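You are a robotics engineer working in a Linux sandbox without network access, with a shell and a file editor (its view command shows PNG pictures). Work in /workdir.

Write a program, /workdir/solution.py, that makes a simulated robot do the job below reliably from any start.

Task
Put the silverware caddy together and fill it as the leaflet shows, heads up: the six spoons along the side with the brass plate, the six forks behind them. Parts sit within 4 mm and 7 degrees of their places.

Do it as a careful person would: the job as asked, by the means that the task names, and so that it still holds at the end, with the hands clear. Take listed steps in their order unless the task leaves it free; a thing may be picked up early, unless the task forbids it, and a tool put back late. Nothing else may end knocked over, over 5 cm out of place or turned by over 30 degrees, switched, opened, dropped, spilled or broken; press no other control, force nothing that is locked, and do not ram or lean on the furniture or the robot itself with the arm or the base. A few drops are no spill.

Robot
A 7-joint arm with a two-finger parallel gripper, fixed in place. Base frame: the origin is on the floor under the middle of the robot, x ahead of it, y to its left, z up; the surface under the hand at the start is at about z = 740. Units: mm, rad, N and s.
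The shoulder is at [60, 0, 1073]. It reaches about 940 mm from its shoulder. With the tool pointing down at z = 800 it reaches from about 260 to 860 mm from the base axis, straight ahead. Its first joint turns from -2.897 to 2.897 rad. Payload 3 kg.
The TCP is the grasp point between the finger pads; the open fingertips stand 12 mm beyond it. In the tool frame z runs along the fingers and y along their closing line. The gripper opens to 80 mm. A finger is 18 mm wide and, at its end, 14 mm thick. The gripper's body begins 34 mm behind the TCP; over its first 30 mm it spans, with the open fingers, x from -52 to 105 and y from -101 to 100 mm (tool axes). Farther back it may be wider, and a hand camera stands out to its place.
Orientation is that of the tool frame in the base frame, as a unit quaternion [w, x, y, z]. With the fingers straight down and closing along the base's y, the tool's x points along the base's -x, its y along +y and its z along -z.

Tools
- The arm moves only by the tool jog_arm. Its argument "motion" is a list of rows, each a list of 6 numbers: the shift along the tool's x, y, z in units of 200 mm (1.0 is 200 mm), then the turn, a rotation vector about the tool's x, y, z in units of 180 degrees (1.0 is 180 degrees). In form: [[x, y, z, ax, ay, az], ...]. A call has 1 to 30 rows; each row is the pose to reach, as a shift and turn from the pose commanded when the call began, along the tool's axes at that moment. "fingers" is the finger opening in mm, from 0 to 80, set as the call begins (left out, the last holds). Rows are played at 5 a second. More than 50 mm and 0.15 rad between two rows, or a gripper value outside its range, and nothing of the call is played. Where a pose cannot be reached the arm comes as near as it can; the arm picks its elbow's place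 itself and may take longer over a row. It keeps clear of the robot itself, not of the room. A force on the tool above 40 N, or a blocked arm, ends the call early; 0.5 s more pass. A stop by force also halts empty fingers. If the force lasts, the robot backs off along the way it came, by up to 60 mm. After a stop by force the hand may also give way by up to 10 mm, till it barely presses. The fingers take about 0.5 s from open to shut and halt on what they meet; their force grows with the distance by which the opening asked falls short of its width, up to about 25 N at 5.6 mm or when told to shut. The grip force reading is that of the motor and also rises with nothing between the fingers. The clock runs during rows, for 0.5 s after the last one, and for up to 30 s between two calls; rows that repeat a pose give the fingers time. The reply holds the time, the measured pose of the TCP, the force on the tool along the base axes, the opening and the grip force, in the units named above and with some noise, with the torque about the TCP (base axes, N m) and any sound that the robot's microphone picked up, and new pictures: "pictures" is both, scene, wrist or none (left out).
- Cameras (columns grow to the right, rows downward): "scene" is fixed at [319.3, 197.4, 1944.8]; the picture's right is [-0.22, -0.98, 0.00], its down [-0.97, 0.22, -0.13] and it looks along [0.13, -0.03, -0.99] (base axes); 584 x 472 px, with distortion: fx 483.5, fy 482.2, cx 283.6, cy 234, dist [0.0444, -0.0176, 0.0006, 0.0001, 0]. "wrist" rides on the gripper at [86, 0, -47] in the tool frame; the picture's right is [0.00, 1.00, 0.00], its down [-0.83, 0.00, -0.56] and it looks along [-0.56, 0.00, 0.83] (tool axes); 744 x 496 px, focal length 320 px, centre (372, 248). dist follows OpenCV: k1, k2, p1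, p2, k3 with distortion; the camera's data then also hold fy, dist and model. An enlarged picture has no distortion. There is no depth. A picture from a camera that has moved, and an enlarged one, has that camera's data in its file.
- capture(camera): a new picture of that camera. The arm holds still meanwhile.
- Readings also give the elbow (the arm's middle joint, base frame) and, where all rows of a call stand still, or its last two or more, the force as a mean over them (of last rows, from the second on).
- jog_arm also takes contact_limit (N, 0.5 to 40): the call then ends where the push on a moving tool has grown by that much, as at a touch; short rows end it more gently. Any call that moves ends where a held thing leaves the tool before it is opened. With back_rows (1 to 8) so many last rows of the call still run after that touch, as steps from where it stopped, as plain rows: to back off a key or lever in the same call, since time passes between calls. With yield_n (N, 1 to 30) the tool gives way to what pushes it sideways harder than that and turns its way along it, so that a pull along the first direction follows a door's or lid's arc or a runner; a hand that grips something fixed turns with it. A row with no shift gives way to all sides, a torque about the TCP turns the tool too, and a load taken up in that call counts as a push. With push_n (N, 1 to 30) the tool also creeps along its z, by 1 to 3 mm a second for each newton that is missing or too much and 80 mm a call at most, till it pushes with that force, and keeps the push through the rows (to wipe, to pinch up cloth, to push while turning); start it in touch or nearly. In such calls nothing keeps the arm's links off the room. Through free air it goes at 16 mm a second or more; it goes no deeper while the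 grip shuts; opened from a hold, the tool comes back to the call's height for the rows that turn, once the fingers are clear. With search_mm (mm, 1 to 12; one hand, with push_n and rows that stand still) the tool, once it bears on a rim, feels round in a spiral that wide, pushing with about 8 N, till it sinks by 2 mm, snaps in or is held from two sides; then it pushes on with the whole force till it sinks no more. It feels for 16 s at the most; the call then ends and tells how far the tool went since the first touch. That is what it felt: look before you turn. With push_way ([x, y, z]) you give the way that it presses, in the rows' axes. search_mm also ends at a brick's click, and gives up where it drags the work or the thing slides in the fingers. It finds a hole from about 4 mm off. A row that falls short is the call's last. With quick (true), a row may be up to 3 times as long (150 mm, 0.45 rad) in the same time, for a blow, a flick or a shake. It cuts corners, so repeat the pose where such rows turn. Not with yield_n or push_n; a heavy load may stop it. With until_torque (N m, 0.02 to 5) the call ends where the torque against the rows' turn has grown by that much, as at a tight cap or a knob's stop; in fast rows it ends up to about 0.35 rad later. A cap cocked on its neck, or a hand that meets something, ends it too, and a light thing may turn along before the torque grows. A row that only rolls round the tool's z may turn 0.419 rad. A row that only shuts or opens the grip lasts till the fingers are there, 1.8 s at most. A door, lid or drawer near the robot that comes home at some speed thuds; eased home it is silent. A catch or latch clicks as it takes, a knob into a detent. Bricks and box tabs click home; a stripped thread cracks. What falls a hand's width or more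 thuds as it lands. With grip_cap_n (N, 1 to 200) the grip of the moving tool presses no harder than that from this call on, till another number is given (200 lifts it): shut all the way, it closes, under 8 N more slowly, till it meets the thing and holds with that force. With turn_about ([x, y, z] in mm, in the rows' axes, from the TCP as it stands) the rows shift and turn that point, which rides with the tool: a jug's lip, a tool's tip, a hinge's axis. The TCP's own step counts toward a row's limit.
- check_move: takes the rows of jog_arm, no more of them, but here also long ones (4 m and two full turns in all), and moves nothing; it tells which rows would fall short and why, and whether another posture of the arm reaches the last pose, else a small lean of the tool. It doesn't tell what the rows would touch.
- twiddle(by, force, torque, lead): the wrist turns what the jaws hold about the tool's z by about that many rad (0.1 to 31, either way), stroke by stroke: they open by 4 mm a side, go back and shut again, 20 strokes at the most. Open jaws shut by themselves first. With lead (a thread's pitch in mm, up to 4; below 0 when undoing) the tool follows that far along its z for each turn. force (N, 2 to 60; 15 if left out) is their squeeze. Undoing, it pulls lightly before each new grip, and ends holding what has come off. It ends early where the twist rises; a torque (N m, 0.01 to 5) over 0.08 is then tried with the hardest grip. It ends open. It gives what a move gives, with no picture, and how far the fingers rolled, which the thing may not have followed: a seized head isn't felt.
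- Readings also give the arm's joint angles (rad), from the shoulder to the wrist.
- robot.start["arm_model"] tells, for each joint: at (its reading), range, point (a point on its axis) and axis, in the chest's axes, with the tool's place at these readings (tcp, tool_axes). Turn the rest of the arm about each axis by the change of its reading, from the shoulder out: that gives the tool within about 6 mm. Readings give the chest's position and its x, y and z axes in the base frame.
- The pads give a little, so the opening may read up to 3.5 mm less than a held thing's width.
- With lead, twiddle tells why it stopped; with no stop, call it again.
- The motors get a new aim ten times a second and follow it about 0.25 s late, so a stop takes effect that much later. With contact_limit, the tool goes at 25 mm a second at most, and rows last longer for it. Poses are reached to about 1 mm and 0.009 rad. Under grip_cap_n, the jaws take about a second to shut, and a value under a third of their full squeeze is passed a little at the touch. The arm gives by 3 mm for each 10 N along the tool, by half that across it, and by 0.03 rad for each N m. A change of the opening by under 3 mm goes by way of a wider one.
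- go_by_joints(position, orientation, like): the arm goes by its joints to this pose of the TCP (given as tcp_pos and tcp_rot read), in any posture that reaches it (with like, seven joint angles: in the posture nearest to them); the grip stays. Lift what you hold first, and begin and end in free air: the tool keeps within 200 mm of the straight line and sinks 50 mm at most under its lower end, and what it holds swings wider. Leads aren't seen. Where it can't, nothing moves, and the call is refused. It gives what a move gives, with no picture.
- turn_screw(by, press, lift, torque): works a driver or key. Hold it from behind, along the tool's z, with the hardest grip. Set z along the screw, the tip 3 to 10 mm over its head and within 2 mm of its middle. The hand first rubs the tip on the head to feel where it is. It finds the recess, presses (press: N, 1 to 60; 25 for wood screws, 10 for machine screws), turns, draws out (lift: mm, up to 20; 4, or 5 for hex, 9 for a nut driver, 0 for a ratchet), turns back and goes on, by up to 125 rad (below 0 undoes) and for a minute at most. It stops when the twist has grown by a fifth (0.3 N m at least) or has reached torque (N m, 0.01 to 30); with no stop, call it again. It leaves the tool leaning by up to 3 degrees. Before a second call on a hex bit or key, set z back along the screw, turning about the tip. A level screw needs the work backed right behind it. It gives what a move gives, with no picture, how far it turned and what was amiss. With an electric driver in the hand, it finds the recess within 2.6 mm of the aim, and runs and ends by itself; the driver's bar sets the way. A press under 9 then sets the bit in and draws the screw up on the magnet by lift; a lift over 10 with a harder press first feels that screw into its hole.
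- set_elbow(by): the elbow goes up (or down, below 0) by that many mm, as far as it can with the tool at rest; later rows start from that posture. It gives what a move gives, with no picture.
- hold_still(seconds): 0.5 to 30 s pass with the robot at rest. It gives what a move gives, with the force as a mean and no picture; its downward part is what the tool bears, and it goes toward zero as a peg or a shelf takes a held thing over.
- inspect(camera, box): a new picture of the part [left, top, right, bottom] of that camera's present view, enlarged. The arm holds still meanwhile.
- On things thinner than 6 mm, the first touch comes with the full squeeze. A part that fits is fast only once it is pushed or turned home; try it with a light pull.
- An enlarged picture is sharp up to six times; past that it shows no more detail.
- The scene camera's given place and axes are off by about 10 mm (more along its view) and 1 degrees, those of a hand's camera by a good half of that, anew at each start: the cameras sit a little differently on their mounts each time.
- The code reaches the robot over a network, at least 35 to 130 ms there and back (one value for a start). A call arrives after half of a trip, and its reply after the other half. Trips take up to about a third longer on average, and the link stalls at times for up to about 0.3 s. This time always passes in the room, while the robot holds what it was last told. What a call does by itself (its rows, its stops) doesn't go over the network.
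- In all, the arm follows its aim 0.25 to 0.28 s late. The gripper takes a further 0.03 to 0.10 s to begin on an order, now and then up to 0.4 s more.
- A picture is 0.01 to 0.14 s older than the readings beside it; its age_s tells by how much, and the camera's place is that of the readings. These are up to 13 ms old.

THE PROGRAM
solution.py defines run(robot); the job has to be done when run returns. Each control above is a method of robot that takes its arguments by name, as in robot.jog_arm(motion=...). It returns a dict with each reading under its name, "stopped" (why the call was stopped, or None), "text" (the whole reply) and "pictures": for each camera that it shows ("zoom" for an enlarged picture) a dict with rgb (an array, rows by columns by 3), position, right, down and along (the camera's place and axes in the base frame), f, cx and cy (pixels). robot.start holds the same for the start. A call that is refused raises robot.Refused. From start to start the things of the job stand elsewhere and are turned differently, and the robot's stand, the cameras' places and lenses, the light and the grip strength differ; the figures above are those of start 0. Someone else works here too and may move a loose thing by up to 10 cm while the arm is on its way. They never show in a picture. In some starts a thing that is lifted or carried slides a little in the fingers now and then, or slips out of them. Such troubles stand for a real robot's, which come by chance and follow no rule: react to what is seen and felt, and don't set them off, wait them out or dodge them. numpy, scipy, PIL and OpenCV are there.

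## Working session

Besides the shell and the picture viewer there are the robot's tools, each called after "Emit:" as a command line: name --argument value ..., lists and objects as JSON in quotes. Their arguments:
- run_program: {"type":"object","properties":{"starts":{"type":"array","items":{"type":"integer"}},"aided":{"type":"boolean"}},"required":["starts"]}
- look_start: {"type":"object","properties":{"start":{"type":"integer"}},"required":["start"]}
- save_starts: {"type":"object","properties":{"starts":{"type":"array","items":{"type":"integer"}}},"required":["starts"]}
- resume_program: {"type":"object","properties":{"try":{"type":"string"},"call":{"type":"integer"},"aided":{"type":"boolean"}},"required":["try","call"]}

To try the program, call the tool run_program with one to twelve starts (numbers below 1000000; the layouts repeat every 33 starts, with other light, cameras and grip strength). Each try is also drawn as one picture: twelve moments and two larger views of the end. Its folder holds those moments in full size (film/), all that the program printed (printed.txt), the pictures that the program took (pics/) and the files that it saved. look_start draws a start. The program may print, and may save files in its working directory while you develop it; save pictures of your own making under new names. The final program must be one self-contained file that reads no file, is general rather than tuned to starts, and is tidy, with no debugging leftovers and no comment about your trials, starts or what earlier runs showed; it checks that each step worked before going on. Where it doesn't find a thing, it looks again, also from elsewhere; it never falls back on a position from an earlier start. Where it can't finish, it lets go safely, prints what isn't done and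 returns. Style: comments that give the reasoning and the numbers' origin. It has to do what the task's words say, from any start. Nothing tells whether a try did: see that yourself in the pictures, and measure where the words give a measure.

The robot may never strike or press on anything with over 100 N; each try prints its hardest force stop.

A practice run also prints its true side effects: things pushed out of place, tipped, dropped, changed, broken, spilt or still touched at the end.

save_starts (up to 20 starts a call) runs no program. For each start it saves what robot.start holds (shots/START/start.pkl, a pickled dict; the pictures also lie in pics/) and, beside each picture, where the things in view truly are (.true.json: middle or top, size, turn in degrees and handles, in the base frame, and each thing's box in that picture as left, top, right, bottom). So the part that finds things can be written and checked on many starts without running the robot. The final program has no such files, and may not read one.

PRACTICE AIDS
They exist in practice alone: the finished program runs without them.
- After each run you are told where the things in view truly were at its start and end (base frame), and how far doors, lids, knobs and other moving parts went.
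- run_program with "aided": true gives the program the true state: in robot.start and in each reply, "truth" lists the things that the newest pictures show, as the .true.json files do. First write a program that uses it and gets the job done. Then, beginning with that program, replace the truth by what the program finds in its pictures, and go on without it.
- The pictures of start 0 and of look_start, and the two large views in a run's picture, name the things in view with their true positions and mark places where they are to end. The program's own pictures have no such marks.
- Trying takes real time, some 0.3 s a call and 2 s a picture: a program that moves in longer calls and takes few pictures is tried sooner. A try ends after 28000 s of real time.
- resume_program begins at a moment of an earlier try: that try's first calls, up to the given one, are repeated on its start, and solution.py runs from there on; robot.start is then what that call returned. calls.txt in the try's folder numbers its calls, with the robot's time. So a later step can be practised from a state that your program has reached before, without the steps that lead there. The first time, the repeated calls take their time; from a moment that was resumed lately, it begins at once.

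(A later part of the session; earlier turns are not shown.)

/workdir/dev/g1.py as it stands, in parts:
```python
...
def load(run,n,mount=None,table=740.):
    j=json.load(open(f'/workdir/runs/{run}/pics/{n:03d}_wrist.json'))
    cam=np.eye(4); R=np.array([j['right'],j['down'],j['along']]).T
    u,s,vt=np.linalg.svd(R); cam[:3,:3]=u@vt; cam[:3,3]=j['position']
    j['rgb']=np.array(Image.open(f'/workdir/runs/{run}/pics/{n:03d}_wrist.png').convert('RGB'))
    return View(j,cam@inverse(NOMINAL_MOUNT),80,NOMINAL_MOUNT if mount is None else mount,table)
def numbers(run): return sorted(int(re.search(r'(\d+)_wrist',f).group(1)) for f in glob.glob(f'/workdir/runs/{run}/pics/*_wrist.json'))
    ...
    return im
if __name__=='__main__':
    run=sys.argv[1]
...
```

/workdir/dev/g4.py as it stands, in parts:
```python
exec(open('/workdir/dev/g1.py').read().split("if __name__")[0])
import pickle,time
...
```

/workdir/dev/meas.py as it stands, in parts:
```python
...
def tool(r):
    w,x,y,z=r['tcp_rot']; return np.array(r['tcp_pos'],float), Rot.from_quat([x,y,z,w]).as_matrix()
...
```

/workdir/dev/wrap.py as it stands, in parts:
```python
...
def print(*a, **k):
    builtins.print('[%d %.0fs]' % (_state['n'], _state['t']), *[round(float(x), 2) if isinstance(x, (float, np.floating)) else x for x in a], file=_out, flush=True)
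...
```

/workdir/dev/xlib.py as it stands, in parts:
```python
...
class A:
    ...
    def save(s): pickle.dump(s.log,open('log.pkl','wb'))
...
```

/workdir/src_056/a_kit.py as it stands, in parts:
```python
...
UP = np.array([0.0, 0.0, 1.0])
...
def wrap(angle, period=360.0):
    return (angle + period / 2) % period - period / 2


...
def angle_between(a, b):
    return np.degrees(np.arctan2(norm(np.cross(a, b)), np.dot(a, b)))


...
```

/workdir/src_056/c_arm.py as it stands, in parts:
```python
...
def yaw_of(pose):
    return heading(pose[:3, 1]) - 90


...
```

Emit:
run_program --starts '[562,564,565,567,569,571,573,574,577,581,584,593]'

```text
start 562: the program ran to its end; ended at 1410 s after 532 calls; force stops 0; side effects: none; picture: runs/056_start562/film.png
truly, at the start (base frame, mm): slate caddy base middle [483.0, 418.0, 753.0], turned -45.0 degrees; pine tree end middle [307.0, 408.0, 813.0], turned -50.0 degrees; pine tree end middle [395.0, 299.0, 813.0], turned -28.0 degrees; caddy rail middle [295.0, 544.0, 746.0], turned 45.0 degrees; caddy rail middle [593.0, 251.0, 746.0], turned 45.0 degrees; bistro fork middle [227.0, 557.0, 747.0], turned -47.0 degrees; bistro fork middle [182.0, 582.0, 747.0], turned -45.0 degrees; bistro fork middle [155.0, 619.0, 747.0], turned -45.0 degrees; bistro fork middle [116.0, 640.0, 747.0], turned -46.0 degrees; bistro fork middle [85.0, 680.0, 747.0], turned -43.0 degrees; bistro fork middle [41.0, 758.0, 747.0], turned -41.0 degrees; bistro spoon middle [614.0, 201.0, 747.0], turned -45.0 degrees; bistro spoon middle [623.0, 138.0, 747.0], turned -43.0 degrees; bistro spoon middle [662.0, 108.0, 747.0], turned -45.0 degrees; bistro spoon middle [688.0, 64.0, 747.0], turned -46.0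 degrees; bistro spoon middle [723.0, 39.0, 747.0], turned -43.0 degrees
truly, at the end (base frame, mm): slate caddy base middle [483.0, 418.0, 753.0], turned -45.0 degrees; pine tree end middle [379.0, 522.0, 818.0], turned -135.0 degrees; pine tree end middle [587.0, 314.0, 818.0], turned 45.0 degrees; caddy rail middle [459.0, 395.0, 824.0], turned 135.0 degrees; caddy rail middle [508.0, 443.0, 824.0], turned 135.0 degrees; bistro fork middle [431.0, 519.0, 850.0], turned -45.0 degrees; bistro fork middle [462.0, 489.0, 850.0], turned -45.0 degrees; bistro fork middle [493.0, 459.0, 850.0], turned -45.0 degrees; bistro fork middle [523.0, 429.0, 850.0], turned -45.0 degrees; bistro fork middle [555.0, 396.0, 850.0], turned -45.0 degrees; bistro fork middle [586.0, 365.0, 850.0], turned -45.0 degrees; bistro spoon middle [536.0, 317.0, 847.0], turned -45.0 degrees; bistro spoon middle [383.0, 473.0, 847.0], turned -45.0 degrees; bistro spoon middle [414.0, 441.0, 847.0], turned -45.0 degrees; bistro spoon middle [443.0, 410.0, 847.0], turned -45.0 degrees; bistro spoon middle [475.0, 379.0, 847.0], turned -45.0 degrees
Trouble: the end slid down between the fingers.
The caddy is built and filled.

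start 564: the program ran to its end; ended at 1325 s after 499 calls; force stops 0; side effects: none; picture: runs/056_start564/film.png
truly, at the start (base frame, mm): slate caddy base middle [486.0, 501.0, 753.0], turned -43.0 degrees; pine tree end middle [313.0, 489.0, 813.0], turned -17.0 degrees; pine tree end middle [470.0, 346.0, 813.0], turned -35.0 degrees; caddy rail middle [308.0, 630.0, 746.0], turned 45.0 degrees; caddy rail middle [602.0, 326.0, 746.0], turned 44.0 degrees; bistro fork middle [236.0, 625.0, 747.0], turned -44.0 degrees; bistro fork middle [181.0, 655.0, 747.0], turned -43.0 degrees; bistro fork middle [155.0, 689.0, 747.0], turned -45.0 degrees; bistro fork middle [116.0, 711.0, 747.0], turned -46.0 degrees; bistro fork middle [115.0, 774.0, 747.0], turned -45.0 degrees; bistro fork middle [26.0, 807.0, 747.0], turned -26.0 degrees; bistro spoon middle [589.0, 235.0, 747.0], turned -46.0 degrees; bistro spoon middle [623.0, 209.0, 747.0], turned -43.0 degrees; bistro spoon middle [662.0, 179.0, 747.0], turned -45.0 degrees; bistro spoon middle [688.0, 135.0, 747.0], turned -46.0 degrees; bistro spoon middle [723.0, 110.0, 747.0], turned -43.0 degrees
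truly, at the end (base frame, mm): slate caddy base middle [486.0, 501.0, 753.0], turned -43.0 degrees; pine tree end middle [380.0, 602.0, 818.0], turned -133.0 degrees; pine tree end middle [593.0, 400.0, 818.0], turned -134.0 degrees; caddy rail middle [463.0, 477.0, 824.0], turned 136.0 degrees; caddy rail middle [509.0, 526.0, 824.0], turned 137.0 degrees; bistro fork middle [589.0, 451.0, 850.0], turned -44.0 degrees; bistro fork middle [558.0, 481.0, 850.0], turned -43.0 degrees; bistro fork middle [525.0, 511.0, 850.0], turned -43.0 degrees; bistro fork middle [494.0, 540.0, 850.0], turned -43.0 degrees; bistro fork middle [462.0, 572.0, 850.0], turned -43.0 degrees; bistro fork middle [430.0, 602.0, 850.0], turned -44.0 degrees; bistro spoon middle [542.0, 400.0, 847.0], turned -43.0 degrees; bistro spoon middle [512.0, 431.0, 847.0], turned -43.0 degrees; bistro spoon middle [478.0, 461.0, 847.0], turned -43.0 degrees; bistro spoon middle [447.0, 491.0, 847.0], turned -43.0 degrees; bistro spoon middle [416.0, 520.0, 847.0], turned -44.0 degrees
The caddy is built and filled.

start 565: the program ran to its end; ended at 1479 s after 550 calls; force stops 0; side effects: none; picture: runs/056_start565/film.png
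truly, at the start (base frame, mm): slate caddy base middle [532.0, 483.0, 753.0], turned -45.0 degrees; pine tree end middle [323.0, 457.0, 813.0], turned -58.0 degrees; pine tree end middle [487.0, 289.0, 813.0], turned -52.0 degrees; caddy rail middle [329.0, 586.0, 746.0], turned 45.0 degrees; caddy rail middle [635.0, 307.0, 746.0], turned 46.0 degrees; bistro fork middle [246.0, 585.0, 747.0], turned -43.0 degrees; bistro fork middle [216.0, 620.0, 747.0], turned -43.0 degrees; bistro fork middle [190.0, 654.0, 747.0], turned -45.0 degrees; bistro fork middle [152.0, 676.0, 747.0], turned -46.0 degrees; bistro fork middle [103.0, 692.0, 747.0], turned -43.0 degrees; bistro fork middle [118.0, 811.0, 747.0], turned -47.0 degrees; bistro spoon middle [619.0, 207.0, 747.0], turned -40.0 degrees; bistro spoon middle [658.0, 174.0, 747.0], turned -43.0 degrees; bistro spoon middle [697.0, 143.0, 747.0], turned -45.0 degrees; bistro spoon middle [724.0, 100.0, 747.0], turned -46.0 degrees; bistro spoon middle [758.0, 74.0, 747.0], turned -43.0 degrees
truly, at the end (base frame, mm): slate caddy base middle [532.0, 483.0, 753.0], turned -45.0 degrees; pine tree end middle [429.0, 588.0, 818.0], turned -135.0 degrees; pine tree end middle [635.0, 379.0, 818.0], turned -135.0 degrees; caddy rail middle [508.0, 460.0, 824.0], turned 134.0 degrees; caddy rail middle [556.0, 507.0, 824.0], turned 135.0 degrees; bistro fork middle [480.0, 584.0, 850.0], turned -45.0 degrees; bistro fork middle [510.0, 553.0, 850.0], turned -45.0 degrees; bistro fork middle [541.0, 524.0, 850.0], turned -46.0 degrees; bistro fork middle [572.0, 491.0, 850.0], turned -46.0 degrees; bistro fork middle [603.0, 461.0, 850.0], turned -45.0 degrees; bistro fork middle [633.0, 428.0, 850.0], turned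 -46.0 degrees; bistro spoon middle [431.0, 536.0, 847.0], turned -45.0 degrees; bistro spoon middle [461.0, 505.0, 847.0], turned -45.0 degrees; bistro spoon middle [492.0, 475.0, 847.0], turned -45.0 degrees; bistro spoon middle [524.0, 444.0, 847.0], turned -45.0 degrees; bistro spoon middle [555.0, 413.0, 847.0], turned -45.0 degrees
Trouble: the move was stopped in row 1: the held thing left the tool.
The caddy is built and filled.

start 567: the program ran to its end; ended at 1440 s after 528 calls; force stops 0; side effects: none; picture: runs/056_start567/film.png
truly, at the start (base frame, mm): slate caddy base middle [416.0, 521.0, 753.0], turned -16.0 degrees; pine tree end middle [248.0, 413.0, 813.0], turned -19.0 degrees; pine tree end middle [346.0, 324.0, 813.0], turned -36.0 degrees; caddy rail middle [223.0, 622.0, 746.0], turned 45.0 degrees; caddy rail middle [521.0, 316.0, 746.0], turned 44.0 degrees; bistro fork middle [162.0, 624.0, 747.0], turned -45.0 degrees; bistro fork middle [124.0, 659.0, 747.0], turned -41.0 degrees; bistro fork middle [72.0, 678.0, 747.0], turned -45.0 degrees; bistro fork middle [46.0, 711.0, 747.0], turned -47.0 degrees; bistro fork middle [14.0, 751.0, 747.0], turned -43.0 degrees; bistro fork middle [18.0, 836.0, 747.0], turned -54.0 degrees; bistro spoon middle [518.0, 235.0, 747.0], turned -47.0 degrees; bistro spoon middle [552.0, 209.0, 747.0], turned -43.0 degrees; bistro spoon middle [591.0, 178.0, 747.0], turned -45.0 degrees; bistro spoon middle [618.0, 135.0, 747.0], turned -47.0 degrees; bistro spoon middle [652.0, 109.0, 747.0], turned -43.0 degrees
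truly, at the end (base frame, mm): slate caddy base middle [416.0, 521.0, 753.0], turned -16.0 degrees; pine tree end middle [275.0, 561.0, 818.0], turned -106.0 degrees; pine tree end middle [557.0, 480.0, 818.0], turned -106.0 degrees; caddy rail middle [425.0, 553.0, 824.0], turned 164.0 degrees; caddy rail middle [406.0, 488.0, 824.0], turned 164.0 degrees; bistro fork middle [321.0, 584.0, 850.0], turned -16.0 degrees; bistro fork middle [362.0, 572.0, 850.0], turned -16.0 degrees; bistro fork middle [403.0, 560.0, 850.0], turned -16.0 degrees; bistro fork middle [447.0, 546.0, 850.0], turned -16.0 degrees; bistro fork middle [489.0, 534.0, 850.0], turned -17.0 degrees; bistro fork middle [531.0, 523.0, 850.0], turned -16.0 degrees; bistro spoon middle [301.0, 519.0, 847.0], turned -16.0 degrees; bistro spoon middle [343.0, 506.0, 847.0], turned -16.0 degrees; bistro spoon middle [385.0, 495.0, 847.0], turned -16.0 degrees; bistro spoon middle [428.0, 481.0, 847.0], turned -16.0 degrees; bistro spoon middle [470.0, 469.0, 847.0], turned -16.0 degrees
The caddy is built and filled.

start 569: the program ran to its end; ended at 1327 s after 466 calls; force stops 0; side effects: none; picture: runs/056_start569/film.png
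truly, at the start (base frame, mm): slate caddy base middle [538.0, 498.0, 753.0], turned -46.0 degrees; pine tree end middle [363.0, 421.0, 813.0], turned -40.0 degrees; pine tree end middle [514.0, 328.0, 813.0], turned -51.0 degrees; caddy rail middle [361.0, 611.0, 746.0], turned 48.0 degrees; caddy rail middle [664.0, 322.0, 746.0], turned 45.0 degrees; bistro fork middle [275.0, 607.0, 747.0], turned -50.0 degrees; bistro fork middle [251.0, 655.0, 747.0], turned -43.0 degrees; bistro fork middle [226.0, 689.0, 747.0], turned -45.0 degrees; bistro fork middle [187.0, 711.0, 747.0], turned -47.0 degrees; bistro fork middle [177.0, 770.0, 747.0], turned -46.0 degrees; bistro fork middle [91.0, 813.0, 747.0], turned -58.0 degrees; bistro spoon middle [651.0, 238.0, 747.0], turned -46.0 degrees; bistro spoon middle [690.0, 205.0, 747.0], turned -44.0 degrees; bistro spoon middle [733.0, 178.0, 747.0], turned -45.0 degrees; bistro spoon middle [759.0, 135.0, 747.0], turned -47.0 degrees; bistro spoon middle [793.0, 109.0, 747.0], turned -43.0 degrees
truly, at the end (base frame, mm): slate caddy base middle [538.0, 498.0, 753.0], turned -46.0 degrees; pine tree end middle [437.0, 604.0, 818.0], turned -136.0 degrees; pine tree end middle [640.0, 392.0, 818.0], turned -136.0 degrees; caddy rail middle [563.0, 521.0, 824.0], turned 134.0 degrees; caddy rail middle [514.0, 474.0, 824.0], turned 134.0 degrees; bistro fork middle [640.0, 442.0, 850.0], turned -46.0 degrees; bistro fork middle [608.0, 473.0, 850.0], turned -46.0 degrees; bistro fork middle [578.0, 505.0, 850.0], turned -46.0 degrees; bistro fork middle [548.0, 537.0, 850.0], turned -46.0 degrees; bistro fork middle [515.0, 568.0, 850.0], turned -46.0 degrees; bistro fork middle [486.0, 601.0, 850.0], turned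 -46.0 degrees; bistro spoon middle [589.0, 396.0, 847.0], turned -46.0 degrees; bistro spoon middle [560.0, 427.0, 847.0], turned -46.0 degrees; bistro spoon middle [529.0, 459.0, 847.0], turned -46.0 degrees; bistro spoon middle [498.0, 491.0, 847.0], turned -46.0 degrees; bistro spoon middle [469.0, 522.0, 847.0], turned -46.0 degrees
The caddy is built and filled.

start 571: the program ran to its end; ended at 406 s after 125 calls; force stops 0; side effects: none; picture: runs/056_start571/film.png
truly, at the start (base frame, mm): slate caddy base middle [464.0, 563.0, 753.0], turned -53.0 degrees; pine tree end middle [271.0, 523.0, 813.0], turned -54.0 degrees; pine tree end middle [325.0, 381.0, 813.0], turned -12.0 degrees; caddy rail middle [222.0, 622.0, 746.0], turned 46.0 degrees; caddy rail middle [519.0, 313.0, 746.0], turned 46.0 degrees; bistro fork middle [133.0, 614.0, 747.0], turned -47.0 degrees; bistro fork middle [110.0, 655.0, 747.0], turned -43.0 degrees; bistro fork middle [84.0, 689.0, 747.0], turned -45.0 degrees; bistro fork middle [45.0, 711.0, 747.0], turned -46.0 degrees; bistro fork middle [14.0, 751.0, 747.0], turned -43.0 degrees; bistro fork middle [1.0, 842.0, 747.0], turned -57.0 degrees; bistro spoon middle [518.0, 235.0, 747.0], turned -46.0 degrees; bistro spoon middle [552.0, 209.0, 747.0], turned -43.0 degrees; bistro spoon middle [591.0, 179.0, 747.0], turned -45.0 degrees; bistro spoon middle [618.0, 135.0, 747.0], turned -46.0 degrees; bistro spoon middle [652.0, 109.0, 747.0], turned -43.0 degrees
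truly, at the end (base frame, mm): slate caddy base middle [464.0, 563.0, 753.0], turned -53.0 degrees; pine tree end middle [271.0, 523.0, 813.0], turned -54.0 degrees; pine tree end middle [325.0, 381.0, 813.0], turned -12.0 degrees; caddy rail middle [222.0, 622.0, 746.0], turned 46.0 degrees; caddy rail middle [519.0, 313.0, 746.0], turned 46.0 degrees; bistro fork middle [133.0, 614.0, 747.0], turned -47.0 degrees; bistro fork middle [110.0, 655.0, 747.0], turned -43.0 degrees; bistro fork middle [84.0, 689.0, 747.0], turned -45.0 degrees; bistro fork middle [45.0, 711.0, 747.0], turned -46.0 degrees; bistro fork middle [14.0, 751.0, 747.0], turned -43.0 degrees; bistro fork middle [1.0, 842.0, 747.0], turned -57.0 degrees; bistro spoon middle [518.0, 235.0, 747.0], turned -46.0 degrees; bistro spoon middle [552.0, 209.0, 747.0], turned -43.0 degrees; bistro spoon middle [591.0, 179.0, 747.0], turned -45.0 degrees; bistro spoon middle [618.0, 135.0, 747.0], turned -46.0 degrees; bistro spoon middle [652.0, 109.0, 747.0], turned -43.0 degrees
Trouble: the pictures of the base do not agree.
Trouble: the end is not where it was.
Trouble: the end is not where it was.
Trouble: the end is not where it was.
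Trouble: the end is not where it was.
Trouble: the end is not where it was.
Trouble: the end is not where it was.
Trouble: the end is not where it was.
Not done: the end at x = -147, y = 0 on the base.
Not done: the end at x = 147, y = 0 on the base.
Not done: the rail at x = 0, y = 34 on the base.
Not done: the rail at x = 0, y = -34 on the base.
Not done: the fork at x = -110, y = 34 on the base.
Not done: the fork at x = -66, y = 34 on the base.
Not done: the fork at x = -22, y = 34 on the base.
Not done: the fork at x = 22, y = 34 on the base.
Not done: the fork at x = 66, y = 34 on the base.
Not done: the fork at x = 110, y = 34 on the base.
Not done: the spoon at x = -110, y = -34 on the base.
Not done: the spoon at x = -66, y = -34 on the base.
Not done: the spoon at x = -22, y = -34 on the base.
Not done: the spoon at x = 22, y = -34 on the base.
Not done: the spoon at x = 66, y = -34 on the base.
Not done: the spoon at x = 110, y = -34 on the base.

start 573: the program ran to its end; ended at 1350 s after 536 calls; force stops 0; side effects: none; picture: runs/056_start573/film.png
truly, at the start (base frame, mm): slate caddy base middle [473.0, 511.0, 753.0], turned -43.0 degrees; pine tree end middle [311.0, 402.0, 813.0], turned -51.0 degrees; pine tree end middle [412.0, 316.0, 813.0], turned -43.0 degrees; caddy rail middle [293.0, 622.0, 746.0], turned 45.0 degrees; caddy rail middle [589.0, 318.0, 746.0], turned 42.0 degrees; bistro fork middle [275.0, 686.0, 747.0], turned -45.0 degrees; bistro fork middle [181.0, 655.0, 747.0], turned -43.0 degrees; bistro fork middle [155.0, 689.0, 747.0], turned -45.0 degrees; bistro fork middle [186.0, 787.0, 747.0], turned -46.0 degrees; bistro fork middle [85.0, 751.0, 747.0], turned -43.0 degrees; bistro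 fork middle [65.0, 818.0, 747.0], turned -35.0 degrees; bistro spoon middle [589.0, 235.0, 747.0], turned -46.0 degrees; bistro spoon middle [623.0, 209.0, 747.0], turned -43.0 degrees; bistro spoon middle [662.0, 179.0, 747.0], turned -45.0 degrees; bistro spoon middle [688.0, 135.0, 747.0], turned -46.0 degrees; bistro spoon middle [723.0, 110.0, 747.0], turned -43.0 degrees
truly, at the end (base frame, mm): slate caddy base middle [473.0, 511.0, 753.0], turned -43.0 degrees; pine tree end middle [366.0, 612.0, 818.0], turned -133.0 degrees; pine tree end middle [581.0, 411.0, 818.0], turned -133.0 degrees; caddy rail middle [497.0, 536.0, 824.0], turned 137.0 degrees; caddy rail middle [451.0, 486.0, 824.0], turned 137.0 degrees; bistro fork middle [578.0, 462.0, 850.0], turned -43.0 degrees; bistro fork middle [545.0, 492.0, 850.0], turned -43.0 degrees; bistro fork middle [514.0, 520.0, 850.0], turned -43.0 degrees; bistro fork middle [448.0, 582.0, 850.0], turned -43.0 degrees; bistro fork middle [481.0, 552.0, 850.0], turned -43.0 degrees; bistro fork middle [416.0, 611.0, 850.0], turned -43.0 degrees; bistro spoon middle [531.0, 412.0, 847.0], turned -43.0 degrees; bistro spoon middle [497.0, 441.0, 847.0], turned -43.0 degrees; bistro spoon middle [467.0, 469.0, 847.0], turned -43.0 degrees; bistro spoon middle [433.0, 501.0, 847.0], turned -43.0 degrees; bistro spoon middle [403.0, 530.0, 847.0], turned -43.0 degrees
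The caddy is built and filled.

start 574: the program ran to its end; ended at 1243 s after 437 calls; force stops 0; side effects: none; picture: runs/056_start574/film.png
truly, at the start (base frame, mm): slate caddy base middle [524.0, 409.0, 753.0], turned 118.0 degrees; pine tree end middle [339.0, 360.0, 813.0], turned -49.0 degrees; pine tree end middle [463.0, 219.0, 813.0], turned -23.0 degrees; caddy rail middle [329.0, 516.0, 746.0], turned 45.0 degrees; caddy rail middle [629.0, 216.0, 746.0], turned 45.0 degrees; bistro fork middle [248.0, 515.0, 747.0], turned -43.0 degrees; bistro fork middle [214.0, 546.0, 747.0], turned -43.0 degrees; bistro fork middle [190.0, 583.0, 747.0], turned -45.0 degrees; bistro fork middle [152.0, 605.0, 747.0], turned -46.0 degrees; bistro fork middle [120.0, 645.0, 747.0], turned -43.0 degrees; bistro fork middle [88.0, 739.0, 747.0], turned -36.0 degrees; bistro spoon middle [623.0, 137.0, 747.0], turned -46.0 degrees; bistro spoon middle [658.0, 103.0, 747.0], turned -43.0 degrees; bistro spoon middle [697.0, 72.0, 747.0], turned -45.0 degrees; bistro spoon middle [724.0, 29.0, 747.0], turned -46.0 degrees; bistro spoon middle [758.0, 3.0, 747.0], turned -43.0 degrees
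truly, at the end (base frame, mm): slate caddy base middle [524.0, 409.0, 753.0], turned 118.0 degrees; pine tree end middle [469.0, 532.0, 833.0], turned -135.0 degrees; pine tree end middle [595.0, 277.0, 818.0], turned 28.0 degrees; caddy rail middle [476.0, 384.0, 817.0], turned -75.0 degrees; caddy rail middle [561.0, 423.0, 831.0], turned 116.0 degrees; bistro fork middle [436.0, 480.0, 826.0], turned 111.0 degrees; bistro fork middle [436.0, 452.0, 810.0], turned -69.0 degrees; bistro fork middle [447.0, 410.0, 799.0], turned -79.0 degrees; bistro fork middle [460.0, 375.0, 787.0], turned -90.0 degrees; bistro fork middle [472.0, 355.0, 777.0], turned 9.0 degrees; bistro fork middle [414.0, 552.0, 773.0], turned -149.0 degrees; bistro spoon middle [623.0, 137.0, 747.0], turned -46.0 degrees; bistro spoon middle [658.0, 103.0, 747.0], turned -43.0 degrees; bistro spoon middle [697.0, 72.0, 747.0], turned -45.0 degrees; bistro spoon middle [724.0, 29.0, 747.0], turned -46.0 degrees; bistro spoon middle [758.0, 3.0, 747.0], turned -43.0 degrees
Trouble: the fork does not go into its seat.
Trouble: the fork does not stand in its hole.
Trouble: the fingers shut to 0 mm, which is not the fork's width.
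Trouble: the fork does not stand in its hole.
Trouble: the fork is not where it was.
Trouble: the fork is not where it was.
Trouble: the fork is not where it was.
Trouble: the fork is not where it was.
Not done: the fork at x = -110, y = 34 on the base.
Not done: the fork at x = -66, y = 34 on the base.
Not done: the fork at x = -22, y = 34 on the base.
Not done: the fork at x = 22, y = 34 on the base.
Not done: the fork at x = 66, y = 34 on the base.
Not done: the fork at x = 110, y = 34 on the base.
Not done: the spoon at x = 110, y = -34 on the base.
Not done: the spoon at x = 66, y = -34 on the base.
Not done: the spoon at x = 22, y = -34 on the base.
Not done: the spoon at x = -22, y = -34 on the base.
Not done: the spoon at x = -66, y = -34 on the base.
Not done: the spoon at x = -110, y = -34 on the base.

start 577: the program ran to its end; ended at 1553 s after 551 calls; force stops 0; side effects: none; picture: runs/056_start577/film.png
truly, at the start (base frame, mm): slate caddy base middle [630.0, 514.0, 753.0], turned -31.0 degrees; pine tree end middle [444.0, 486.0, 813.0], turned -43.0 degrees; pine tree end middle [583.0, 320.0, 813.0], turned -77.0 degrees; caddy rail middle [418.0, 605.0, 746.0], turned 45.0 degrees; caddy rail middle [735.0, 322.0, 746.0], turned 45.0 degrees; bistro fork middle [333.0, 603.0, 747.0], turned -46.0 degrees; bistro fork middle [322.0, 655.0, 747.0], turned -43.0 degrees; bistro fork middle [296.0, 689.0, 747.0], turned -45.0 degrees; bistro fork middle [243.0, 695.0, 747.0], turned -45.0 degrees; bistro fork middle [227.0, 751.0, 747.0], turned -43.0 degrees; bistro fork middle [192.0, 849.0, 747.0], turned -30.0 degrees; bistro spoon middle [737.0, 250.0, 747.0], turned -48.0 degrees; bistro spoon middle [764.0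, 209.0, 747.0], turned -43.0 degrees; bistro spoon middle [803.0, 178.0, 747.0], turned -45.0 degrees; bistro spoon middle [830.0, 135.0, 747.0], turned -47.0 degrees; bistro spoon middle [864.0, 109.0, 747.0], turned -43.0 degrees
truly, at the end (base frame, mm): slate caddy base middle [618.0, 496.0, 753.0], turned -37.0 degrees; pine tree end middle [500.0, 584.0, 818.0], turned -127.0 degrees; pine tree end middle [736.0, 408.0, 818.0], turned -127.0 degrees; caddy rail middle [598.0, 470.0, 824.0], turned 143.0 degrees; caddy rail middle [639.0, 523.0, 824.0], turned 143.0 degrees; bistro fork middle [550.0, 589.0, 850.0], turned -37.0 degrees; bistro fork middle [585.0, 562.0, 850.0], turned -37.0 degrees; bistro fork middle [621.0, 536.0, 850.0], turned -37.0 degrees; bistro fork middle [655.0, 511.0, 850.0], turned -37.0 degrees; bistro fork middle [692.0, 484.0, 850.0], turned -37.0 degrees; bistro fork middle [727.0, 458.0, 850.0], turned -37.0 degrees; bistro spoon middle [509.0, 535.0, 847.0], turned -36.0 degrees; bistro spoon middle [545.0, 509.0, 847.0], turned -37.0 degrees; bistro spoon middle [579.0, 482.0, 847.0], turned -37.0 degrees; bistro spoon middle [616.0, 456.0, 847.0], turned -36.0 degrees; bistro spoon middle [650.0, 430.0, 847.0], turned -36.0 degrees
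The caddy is built and filled.

start 581: the program ran to its end; ended at 1564 s after 555 calls; force stops 0; side effects: none; picture: runs/056_start581/film.png
truly, at the start (base frame, mm): slate caddy base middle [512.0, 462.0, 753.0], turned 159.0 degrees; pine tree end middle [335.0, 394.0, 813.0], turned -50.0 degrees; pine tree end middle [422.0, 261.0, 813.0], turned -78.0 degrees; caddy rail middle [286.0, 538.0, 746.0], turned 47.0 degrees; caddy rail middle [593.0, 251.0, 746.0], turned 45.0 degrees; bistro fork middle [212.0, 545.0, 747.0], turned -46.0 degrees; bistro fork middle [185.0, 587.0, 747.0], turned -46.0 degrees; bistro fork middle [155.0, 619.0, 747.0], turned -45.0 degrees; bistro fork middle [127.0, 657.0, 747.0], turned -46.0 degrees; bistro fork middle [85.0, 680.0, 747.0], turned -43.0 degrees; bistro fork middle [67.0, 767.0, 747.0], turned -41.0 degrees; bistro spoon middle [595.0, 183.0, 747.0], turned -46.0 degrees; bistro spoon middle [623.0, 138.0, 747.0], turned -43.0 degrees; bistro spoon middle [662.0, 108.0, 747.0], turned -45.0 degrees; bistro spoon middle [688.0, 64.0, 747.0], turned -46.0 degrees; bistro spoon middle [723.0, 39.0, 747.0], turned -43.0 degrees
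truly, at the end (base frame, mm): slate caddy base middle [512.0, 462.0, 753.0], turned 159.0 degrees; pine tree end middle [376.0, 516.0, 818.0], turned -111.0 degrees; pine tree end middle [649.0, 409.0, 818.0], turned -111.0 degrees; caddy rail middle [526.0, 494.0, 824.0], turned -21.0 degrees; caddy rail middle [500.0, 430.0, 824.0], turned -21.0 degrees; bistro fork middle [397.0, 471.0, 850.0], turned 159.0 degrees; bistro fork middle [438.0, 453.0, 850.0], turned 159.0 degrees; bistro fork middle [480.0, 439.0, 850.0], turned 159.0 degrees; bistro fork middle [520.0, 424.0, 850.0], turned 159.0 degrees; bistro fork middle [561.0, 405.0, 850.0], turned 159.0 degrees; bistro fork middle [603.0, 389.0, 850.0], turned 159.0 degrees; bistro spoon middle [627.0, 454.0, 847.0], turned 159.0 degrees; bistro spoon middle [587.0, 469.0, 847.0], turned 159.0 degrees; bistro spoon middle [546.0, 485.0, 847.0], turned 159.0 degrees; bistro spoon middle [506.0, 501.0, 847.0], turned 159.0 degrees; bistro spoon middle [464.0, 518.0, 847.0], turned 159.0 degrees
The caddy is built and filled.

start 584: the program ran to its end; ended at 1370 s after 484 calls; force stops 0; side effects: none; picture: runs/056_start584/film.png
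truly, at the start (base frame, mm): slate caddy base middle [471.0, 495.0, 753.0], turned 130.0 degrees; pine tree end middle [350.0, 418.0, 813.0], turned -54.0 degrees; pine tree end middle [326.0, 315.0, 813.0], turned -35.0 degrees; caddy rail middle [279.0, 603.0, 746.0], turned 47.0 degrees; caddy rail middle [553.0, 288.0, 746.0], turned 45.0 degrees; bistro fork middle [172.0, 580.0, 747.0], turned -48.0 degrees; bistro fork middle [145.0, 620.0, 747.0], turned -43.0 degrees; bistro fork middle [120.0, 654.0, 747.0], turned -45.0 degrees; bistro fork middle [80.0, 681.0, 747.0], turned -44.0 degrees; bistro fork middle [50.0, 715.0, 747.0], turned -43.0 degrees; bistro fork middle [22.0, 785.0, 747.0], turned -52.0 degrees; bistro spoon middle [535.0, 189.0, 747.0], turned -48.0 degrees; bistro spoon middle [587.0, 174.0, 747.0], turned -43.0 degrees; bistro spoon middle [627.0, 143.0, 747.0], turned -45.0 degrees; bistro spoon middle [653.0, 100.0, 747.0], turned -47.0 degrees; bistro spoon middle [687.0, 74.0, 747.0], turned -43.0 degrees
truly, at the end (base frame, mm): slate caddy base middle [471.0, 495.0, 753.0], turned 130.0 degrees; pine tree end middle [566.0, 383.0, 818.0], turned -140.0 degrees; pine tree end middle [376.0, 607.0, 818.0], turned -140.0 degrees; caddy rail middle [445.0, 473.0, 824.0], turned 131.0 degrees; caddy rail middle [496.0, 517.0, 824.0], turned 130.0 degrees; bistro fork middle [517.0, 389.0, 850.0], turned 131.0 degrees; bistro fork middle [488.0, 423.0, 850.0], turned 130.0 degrees; bistro fork middle [461.0, 456.0, 850.0], turned 130.0 degrees; bistro fork middle [431.0, 488.0, 850.0], turned 130.0 degrees; bistro fork middle [402.0, 523.0, 850.0], turned 131.0 degrees; bistro fork middle [373.0, 557.0, 850.0], turned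 130.0 degrees; bistro spoon middle [426.0, 601.0, 847.0], turned 131.0 degrees; bistro spoon middle [455.0, 567.0, 847.0], turned 130.0 degrees; bistro spoon middle [482.0, 534.0, 847.0], turned 130.0 degrees; bistro spoon middle [509.0, 500.0, 847.0], turned 131.0 degrees; bistro spoon middle [538.0, 467.0, 847.0], turned 131.0 degrees
The caddy is built and filled.

start 593: the program ran to its end; ended at 1436 s after 538 calls; force stops 0; side effects: none; picture: runs/056_start593/film.png
truly, at the start (base frame, mm): slate caddy base middle [483.0, 369.0, 753.0], turned 125.0 degrees; pine tree end middle [318.0, 322.0, 813.0], turned -56.0 degrees; pine tree end middle [401.0, 216.0, 813.0], turned -50.0 degrees; caddy rail middle [279.0, 470.0, 746.0], turned 45.0 degrees; caddy rail middle [581.0, 174.0, 746.0], turned 44.0 degrees; bistro fork middle [219.0, 483.0, 747.0], turned -48.0 degrees; bistro fork middle [181.0, 514.0, 747.0], turned -43.0 degrees; bistro fork middle [155.0, 548.0, 747.0], turned -45.0 degrees; bistro fork middle [116.0, 570.0, 747.0], turned -47.0 degrees; bistro fork middle [76.0, 595.0, 747.0], turned -48.0 degrees; bistro fork middle [91.0, 729.0, 747.0], turned -39.0 degrees; bistro spoon middle [589.0, 93.0, 747.0], turned -47.0 degrees; bistro spoon middle [623.0, 68.0, 747.0], turned -43.0 degrees; bistro spoon middle [662.0, 37.0, 747.0], turned -45.0 degrees; bistro spoon middle [688.0, -6.0, 747.0], turned -47.0 degrees; bistro spoon middle [723.0, -32.0, 747.0], turned -43.0 degrees
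truly, at the end (base frame, mm): slate caddy base middle [483.0, 369.0, 753.0], turned 125.0 degrees; pine tree end middle [399.0, 490.0, 818.0], turned -145.0 degrees; pine tree end middle [568.0, 249.0, 818.0], turned -145.0 degrees; caddy rail middle [456.0, 350.0, 824.0], turned 125.0 degrees; caddy rail middle [511.0, 390.0, 824.0], turned 125.0 degrees; bistro fork middle [518.0, 259.0, 850.0], turned 125.0 degrees; bistro fork middle [494.0, 296.0, 850.0], turned 125.0 degrees; bistro fork middle [467.0, 331.0, 850.0], turned 125.0 degrees; bistro fork middle [442.0, 367.0, 850.0], turned 125.0 degrees; bistro fork middle [419.0, 404.0, 850.0], turned 125.0 degrees; bistro fork middle [393.0, 439.0, 850.0], turned 125.0 degrees; bistro spoon middle [447.0, 479.0, 847.0], turned 125.0 degrees; bistro spoon middle [473.0, 443.0, 847.0], turned 125.0 degrees; bistro spoon middle [499.0, 407.0, 847.0], turned 125.0 degrees; bistro spoon middle [524.0, 372.0, 847.0], turned 125.0 degrees; bistro spoon middle [549.0, 336.0, 847.0], turned 125.0 degrees
The caddy is built and filled.
```

View /workdir/runs/056_start574/film.png

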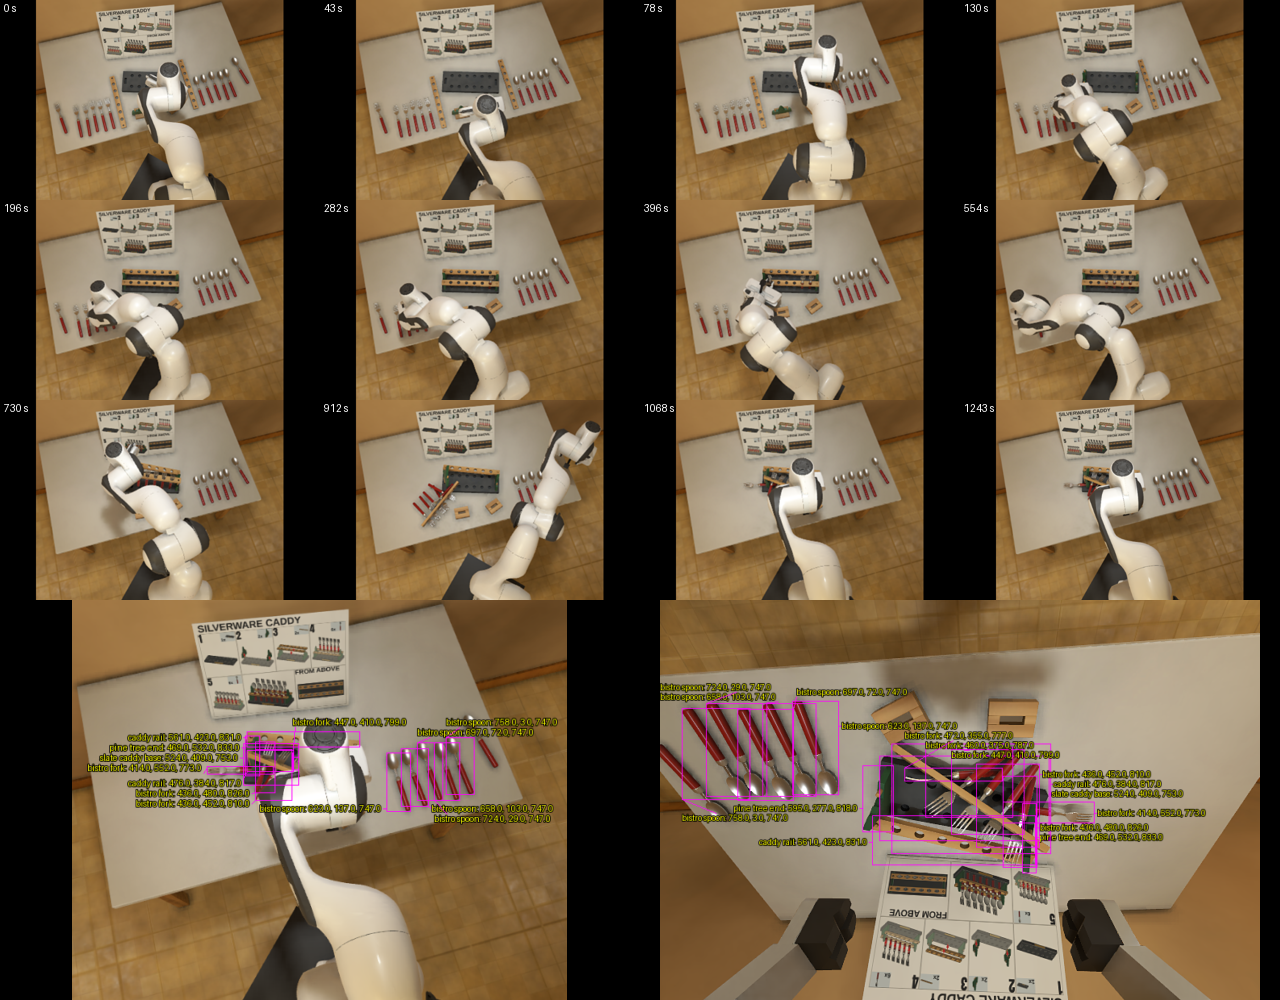

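```bash
cd /workdir && cat > dev/h0.py <<'EOF'
exec(open('/workdir/dev/g1.py').read().split("if __name__")[0])
run=sys.argv[1]; lo,hi=int(sys.argv[2]),int(sys.argv[3]); ims=[]
for n in [n for n in numbers(run) if lo<=n<=hi][:30]:
    v=load(run,n); print(n,v.tool[:3,3].round(),round(wrap(yaw_of(v.tool))),round(angle_between(v.tool[:3,2],-UP)),end=' | ')
    im=cv2.resize(v.rgb.astype(np.uint8),(372,248),interpolation=cv2.INTER_AREA); cv2.putText(im,str(n),(5,20),0,.7,(255,255,0),2); ims.append(im)
ims+=[ims[0]*0]*(-len(ims)%5)
Image.fromarray(np.vstack([np.hstack(ims[i:i+5]) for i in range(0,len(ims),5)])).save(sys.argv[4]); print()
EOF
python3 dev/h0.py 056_start571 1 60 dev/m.png; python3 dev/h0.py 056_start574 14 125 dev/m1.png; sed -n 14,100p runs/056_start574/calls.txt | sed 's/ s jog_arm//' | tr '\n' ';'
```

```text
1 [ -40.  558. 1073.] 100 8 | 2 [-307.  436. 1073.] 130 8 | 4 [ 254.  534. 1071.] 70 8 | 5 [577. 593. 989.] 112 0 | 7 [478. 592. 960.] 37 14 | 8 [494. 654. 991.] -38 0 | 10 [517. 483. 964.] 37 4 | 11 [322. 587. 970.] 37 12 | 19 [ 447.  558. 1022.] 55 4 | 21 [ 452.  409. 1048.] 46 8 | 22 [ 300.  615. 1050.] 69 8 | 24 [348. 344. 997.] 103 12 | 26 [304. 357. 996.] 43 12 | 27 [330. 342. 999.] 108 12 | 29 [284. 353. 999.] 48 12 | 30 [ 351.  276. 1100.] 108 12 | 32 [ 240.  301. 1099.] 48 12 | 33 [326. 342. 997.] 108 12 | 35 [279. 352. 998.] 48 12 | 43 [ 448.  560. 1022.] 55 4 | 44 [ 453.  407. 1050.] 46 8 | 46 [ 300.  615. 1048.] 69 8 | 47 [349. 343. 996.] 103 12 | 49 [303. 359. 996.] 43 12 | 50 [330. 345. 998.] 109 12 | 52 [284. 354. 998.] 48 12 | 53 [ 353.  279. 1097.] 109 12 | 55 [ 239.  301. 1098.] 49 12 | 56 [326. 345. 994.] 109 12 | 58 [279. 354. 995.] 48 12 | 
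17 [ 332.  240. 1054.] 41 12 | 19 [471. 176. 998.] 97 12 | 20 [426. 189. 998.] 37 12 | 22 [463. 215. 922.] -23 0 | 28 [465. 221. 879.] -23 0 | 29 [594. 280. 893.] 28 0 | 37 [ 551.  257. 1033.] 28 0 | 39 [326. 314. 998.] 71 12 | 40 [292. 352. 997.] 11 12 | 42 [340. 359. 918.] 131 0 | 49 [338. 360. 880.] 131 0 | 50 [455. 538. 897.] 28 1 | 58 [ 425.  498. 1035.] 54 0 | 59 [ 311.  483. 1037.] 62 3 | 61 [329. 515. 788.] 45 0 | 69 [493. 394. 874.] 118 0 | 79 [ 456.  360. 1041.] 42 0 | 80 [ 591.  201. 1037.] 21 3 | 81 [575. 161. 789.] 45 0 | 89 [592. 358. 874.] 118 0 | 96 [ 517.  392. 1041.] 41 0 | 98 [248. 516. 931.] 70 3 | 99 [247. 512. 793.] -133 10 | 107 [364. 490. 941.] -180 80 | 116 [ 421.  485. 1010.] 12 12 | 117 [ 443.  470. 1009.] 92 12 | 
14 50.3;15 56.5;16 57.8;17 61.6;18 63.0;19 64.5;20 67.6;21 68.5;22 69.4;23 72.8;24 74.2;25 75.5;26 78.0;27 80.8;28 83.5;29 91.0;30 92.2;31 93.0;32 96.8;33 98.2;34 99.8;35 104.0;36 104.9;37 105.9;38 109.3;39 110.6;40 112.0;41 114.8;42 117.1;43 123.3;44 124.5;45 125.3;46 127.0;47 128.4;48 129.8;49 135.1;50 135.9;51 136.9;52 137.7;53 138.5;54 141.7;55 143.1;56 144.5;57 148.6;58 151.3;59 157.8;60 159.1;61 159.9;62 160.6;63 162.4;64 163.8;65 165.2;66 170.3;67 171.1;68 172.1;69 175.4;70 176.8;71 178.1;72 182.2;73 188.1;74 196.2;75 197.5;76 199.3;77 200.7;78 201.8;79 208.9;80 209.9;81 211.3;82 212.3;83 213.1;84 218.9;85 220.3;86 221.4;87 228.2;88 230.8;89 234.1;90 238.6;91 239.8;92 240.5;93 243.9;94 245.3;95 248.5;96 254.5;97 255.6;98 256.6;99 257.4;100 263.4;
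```

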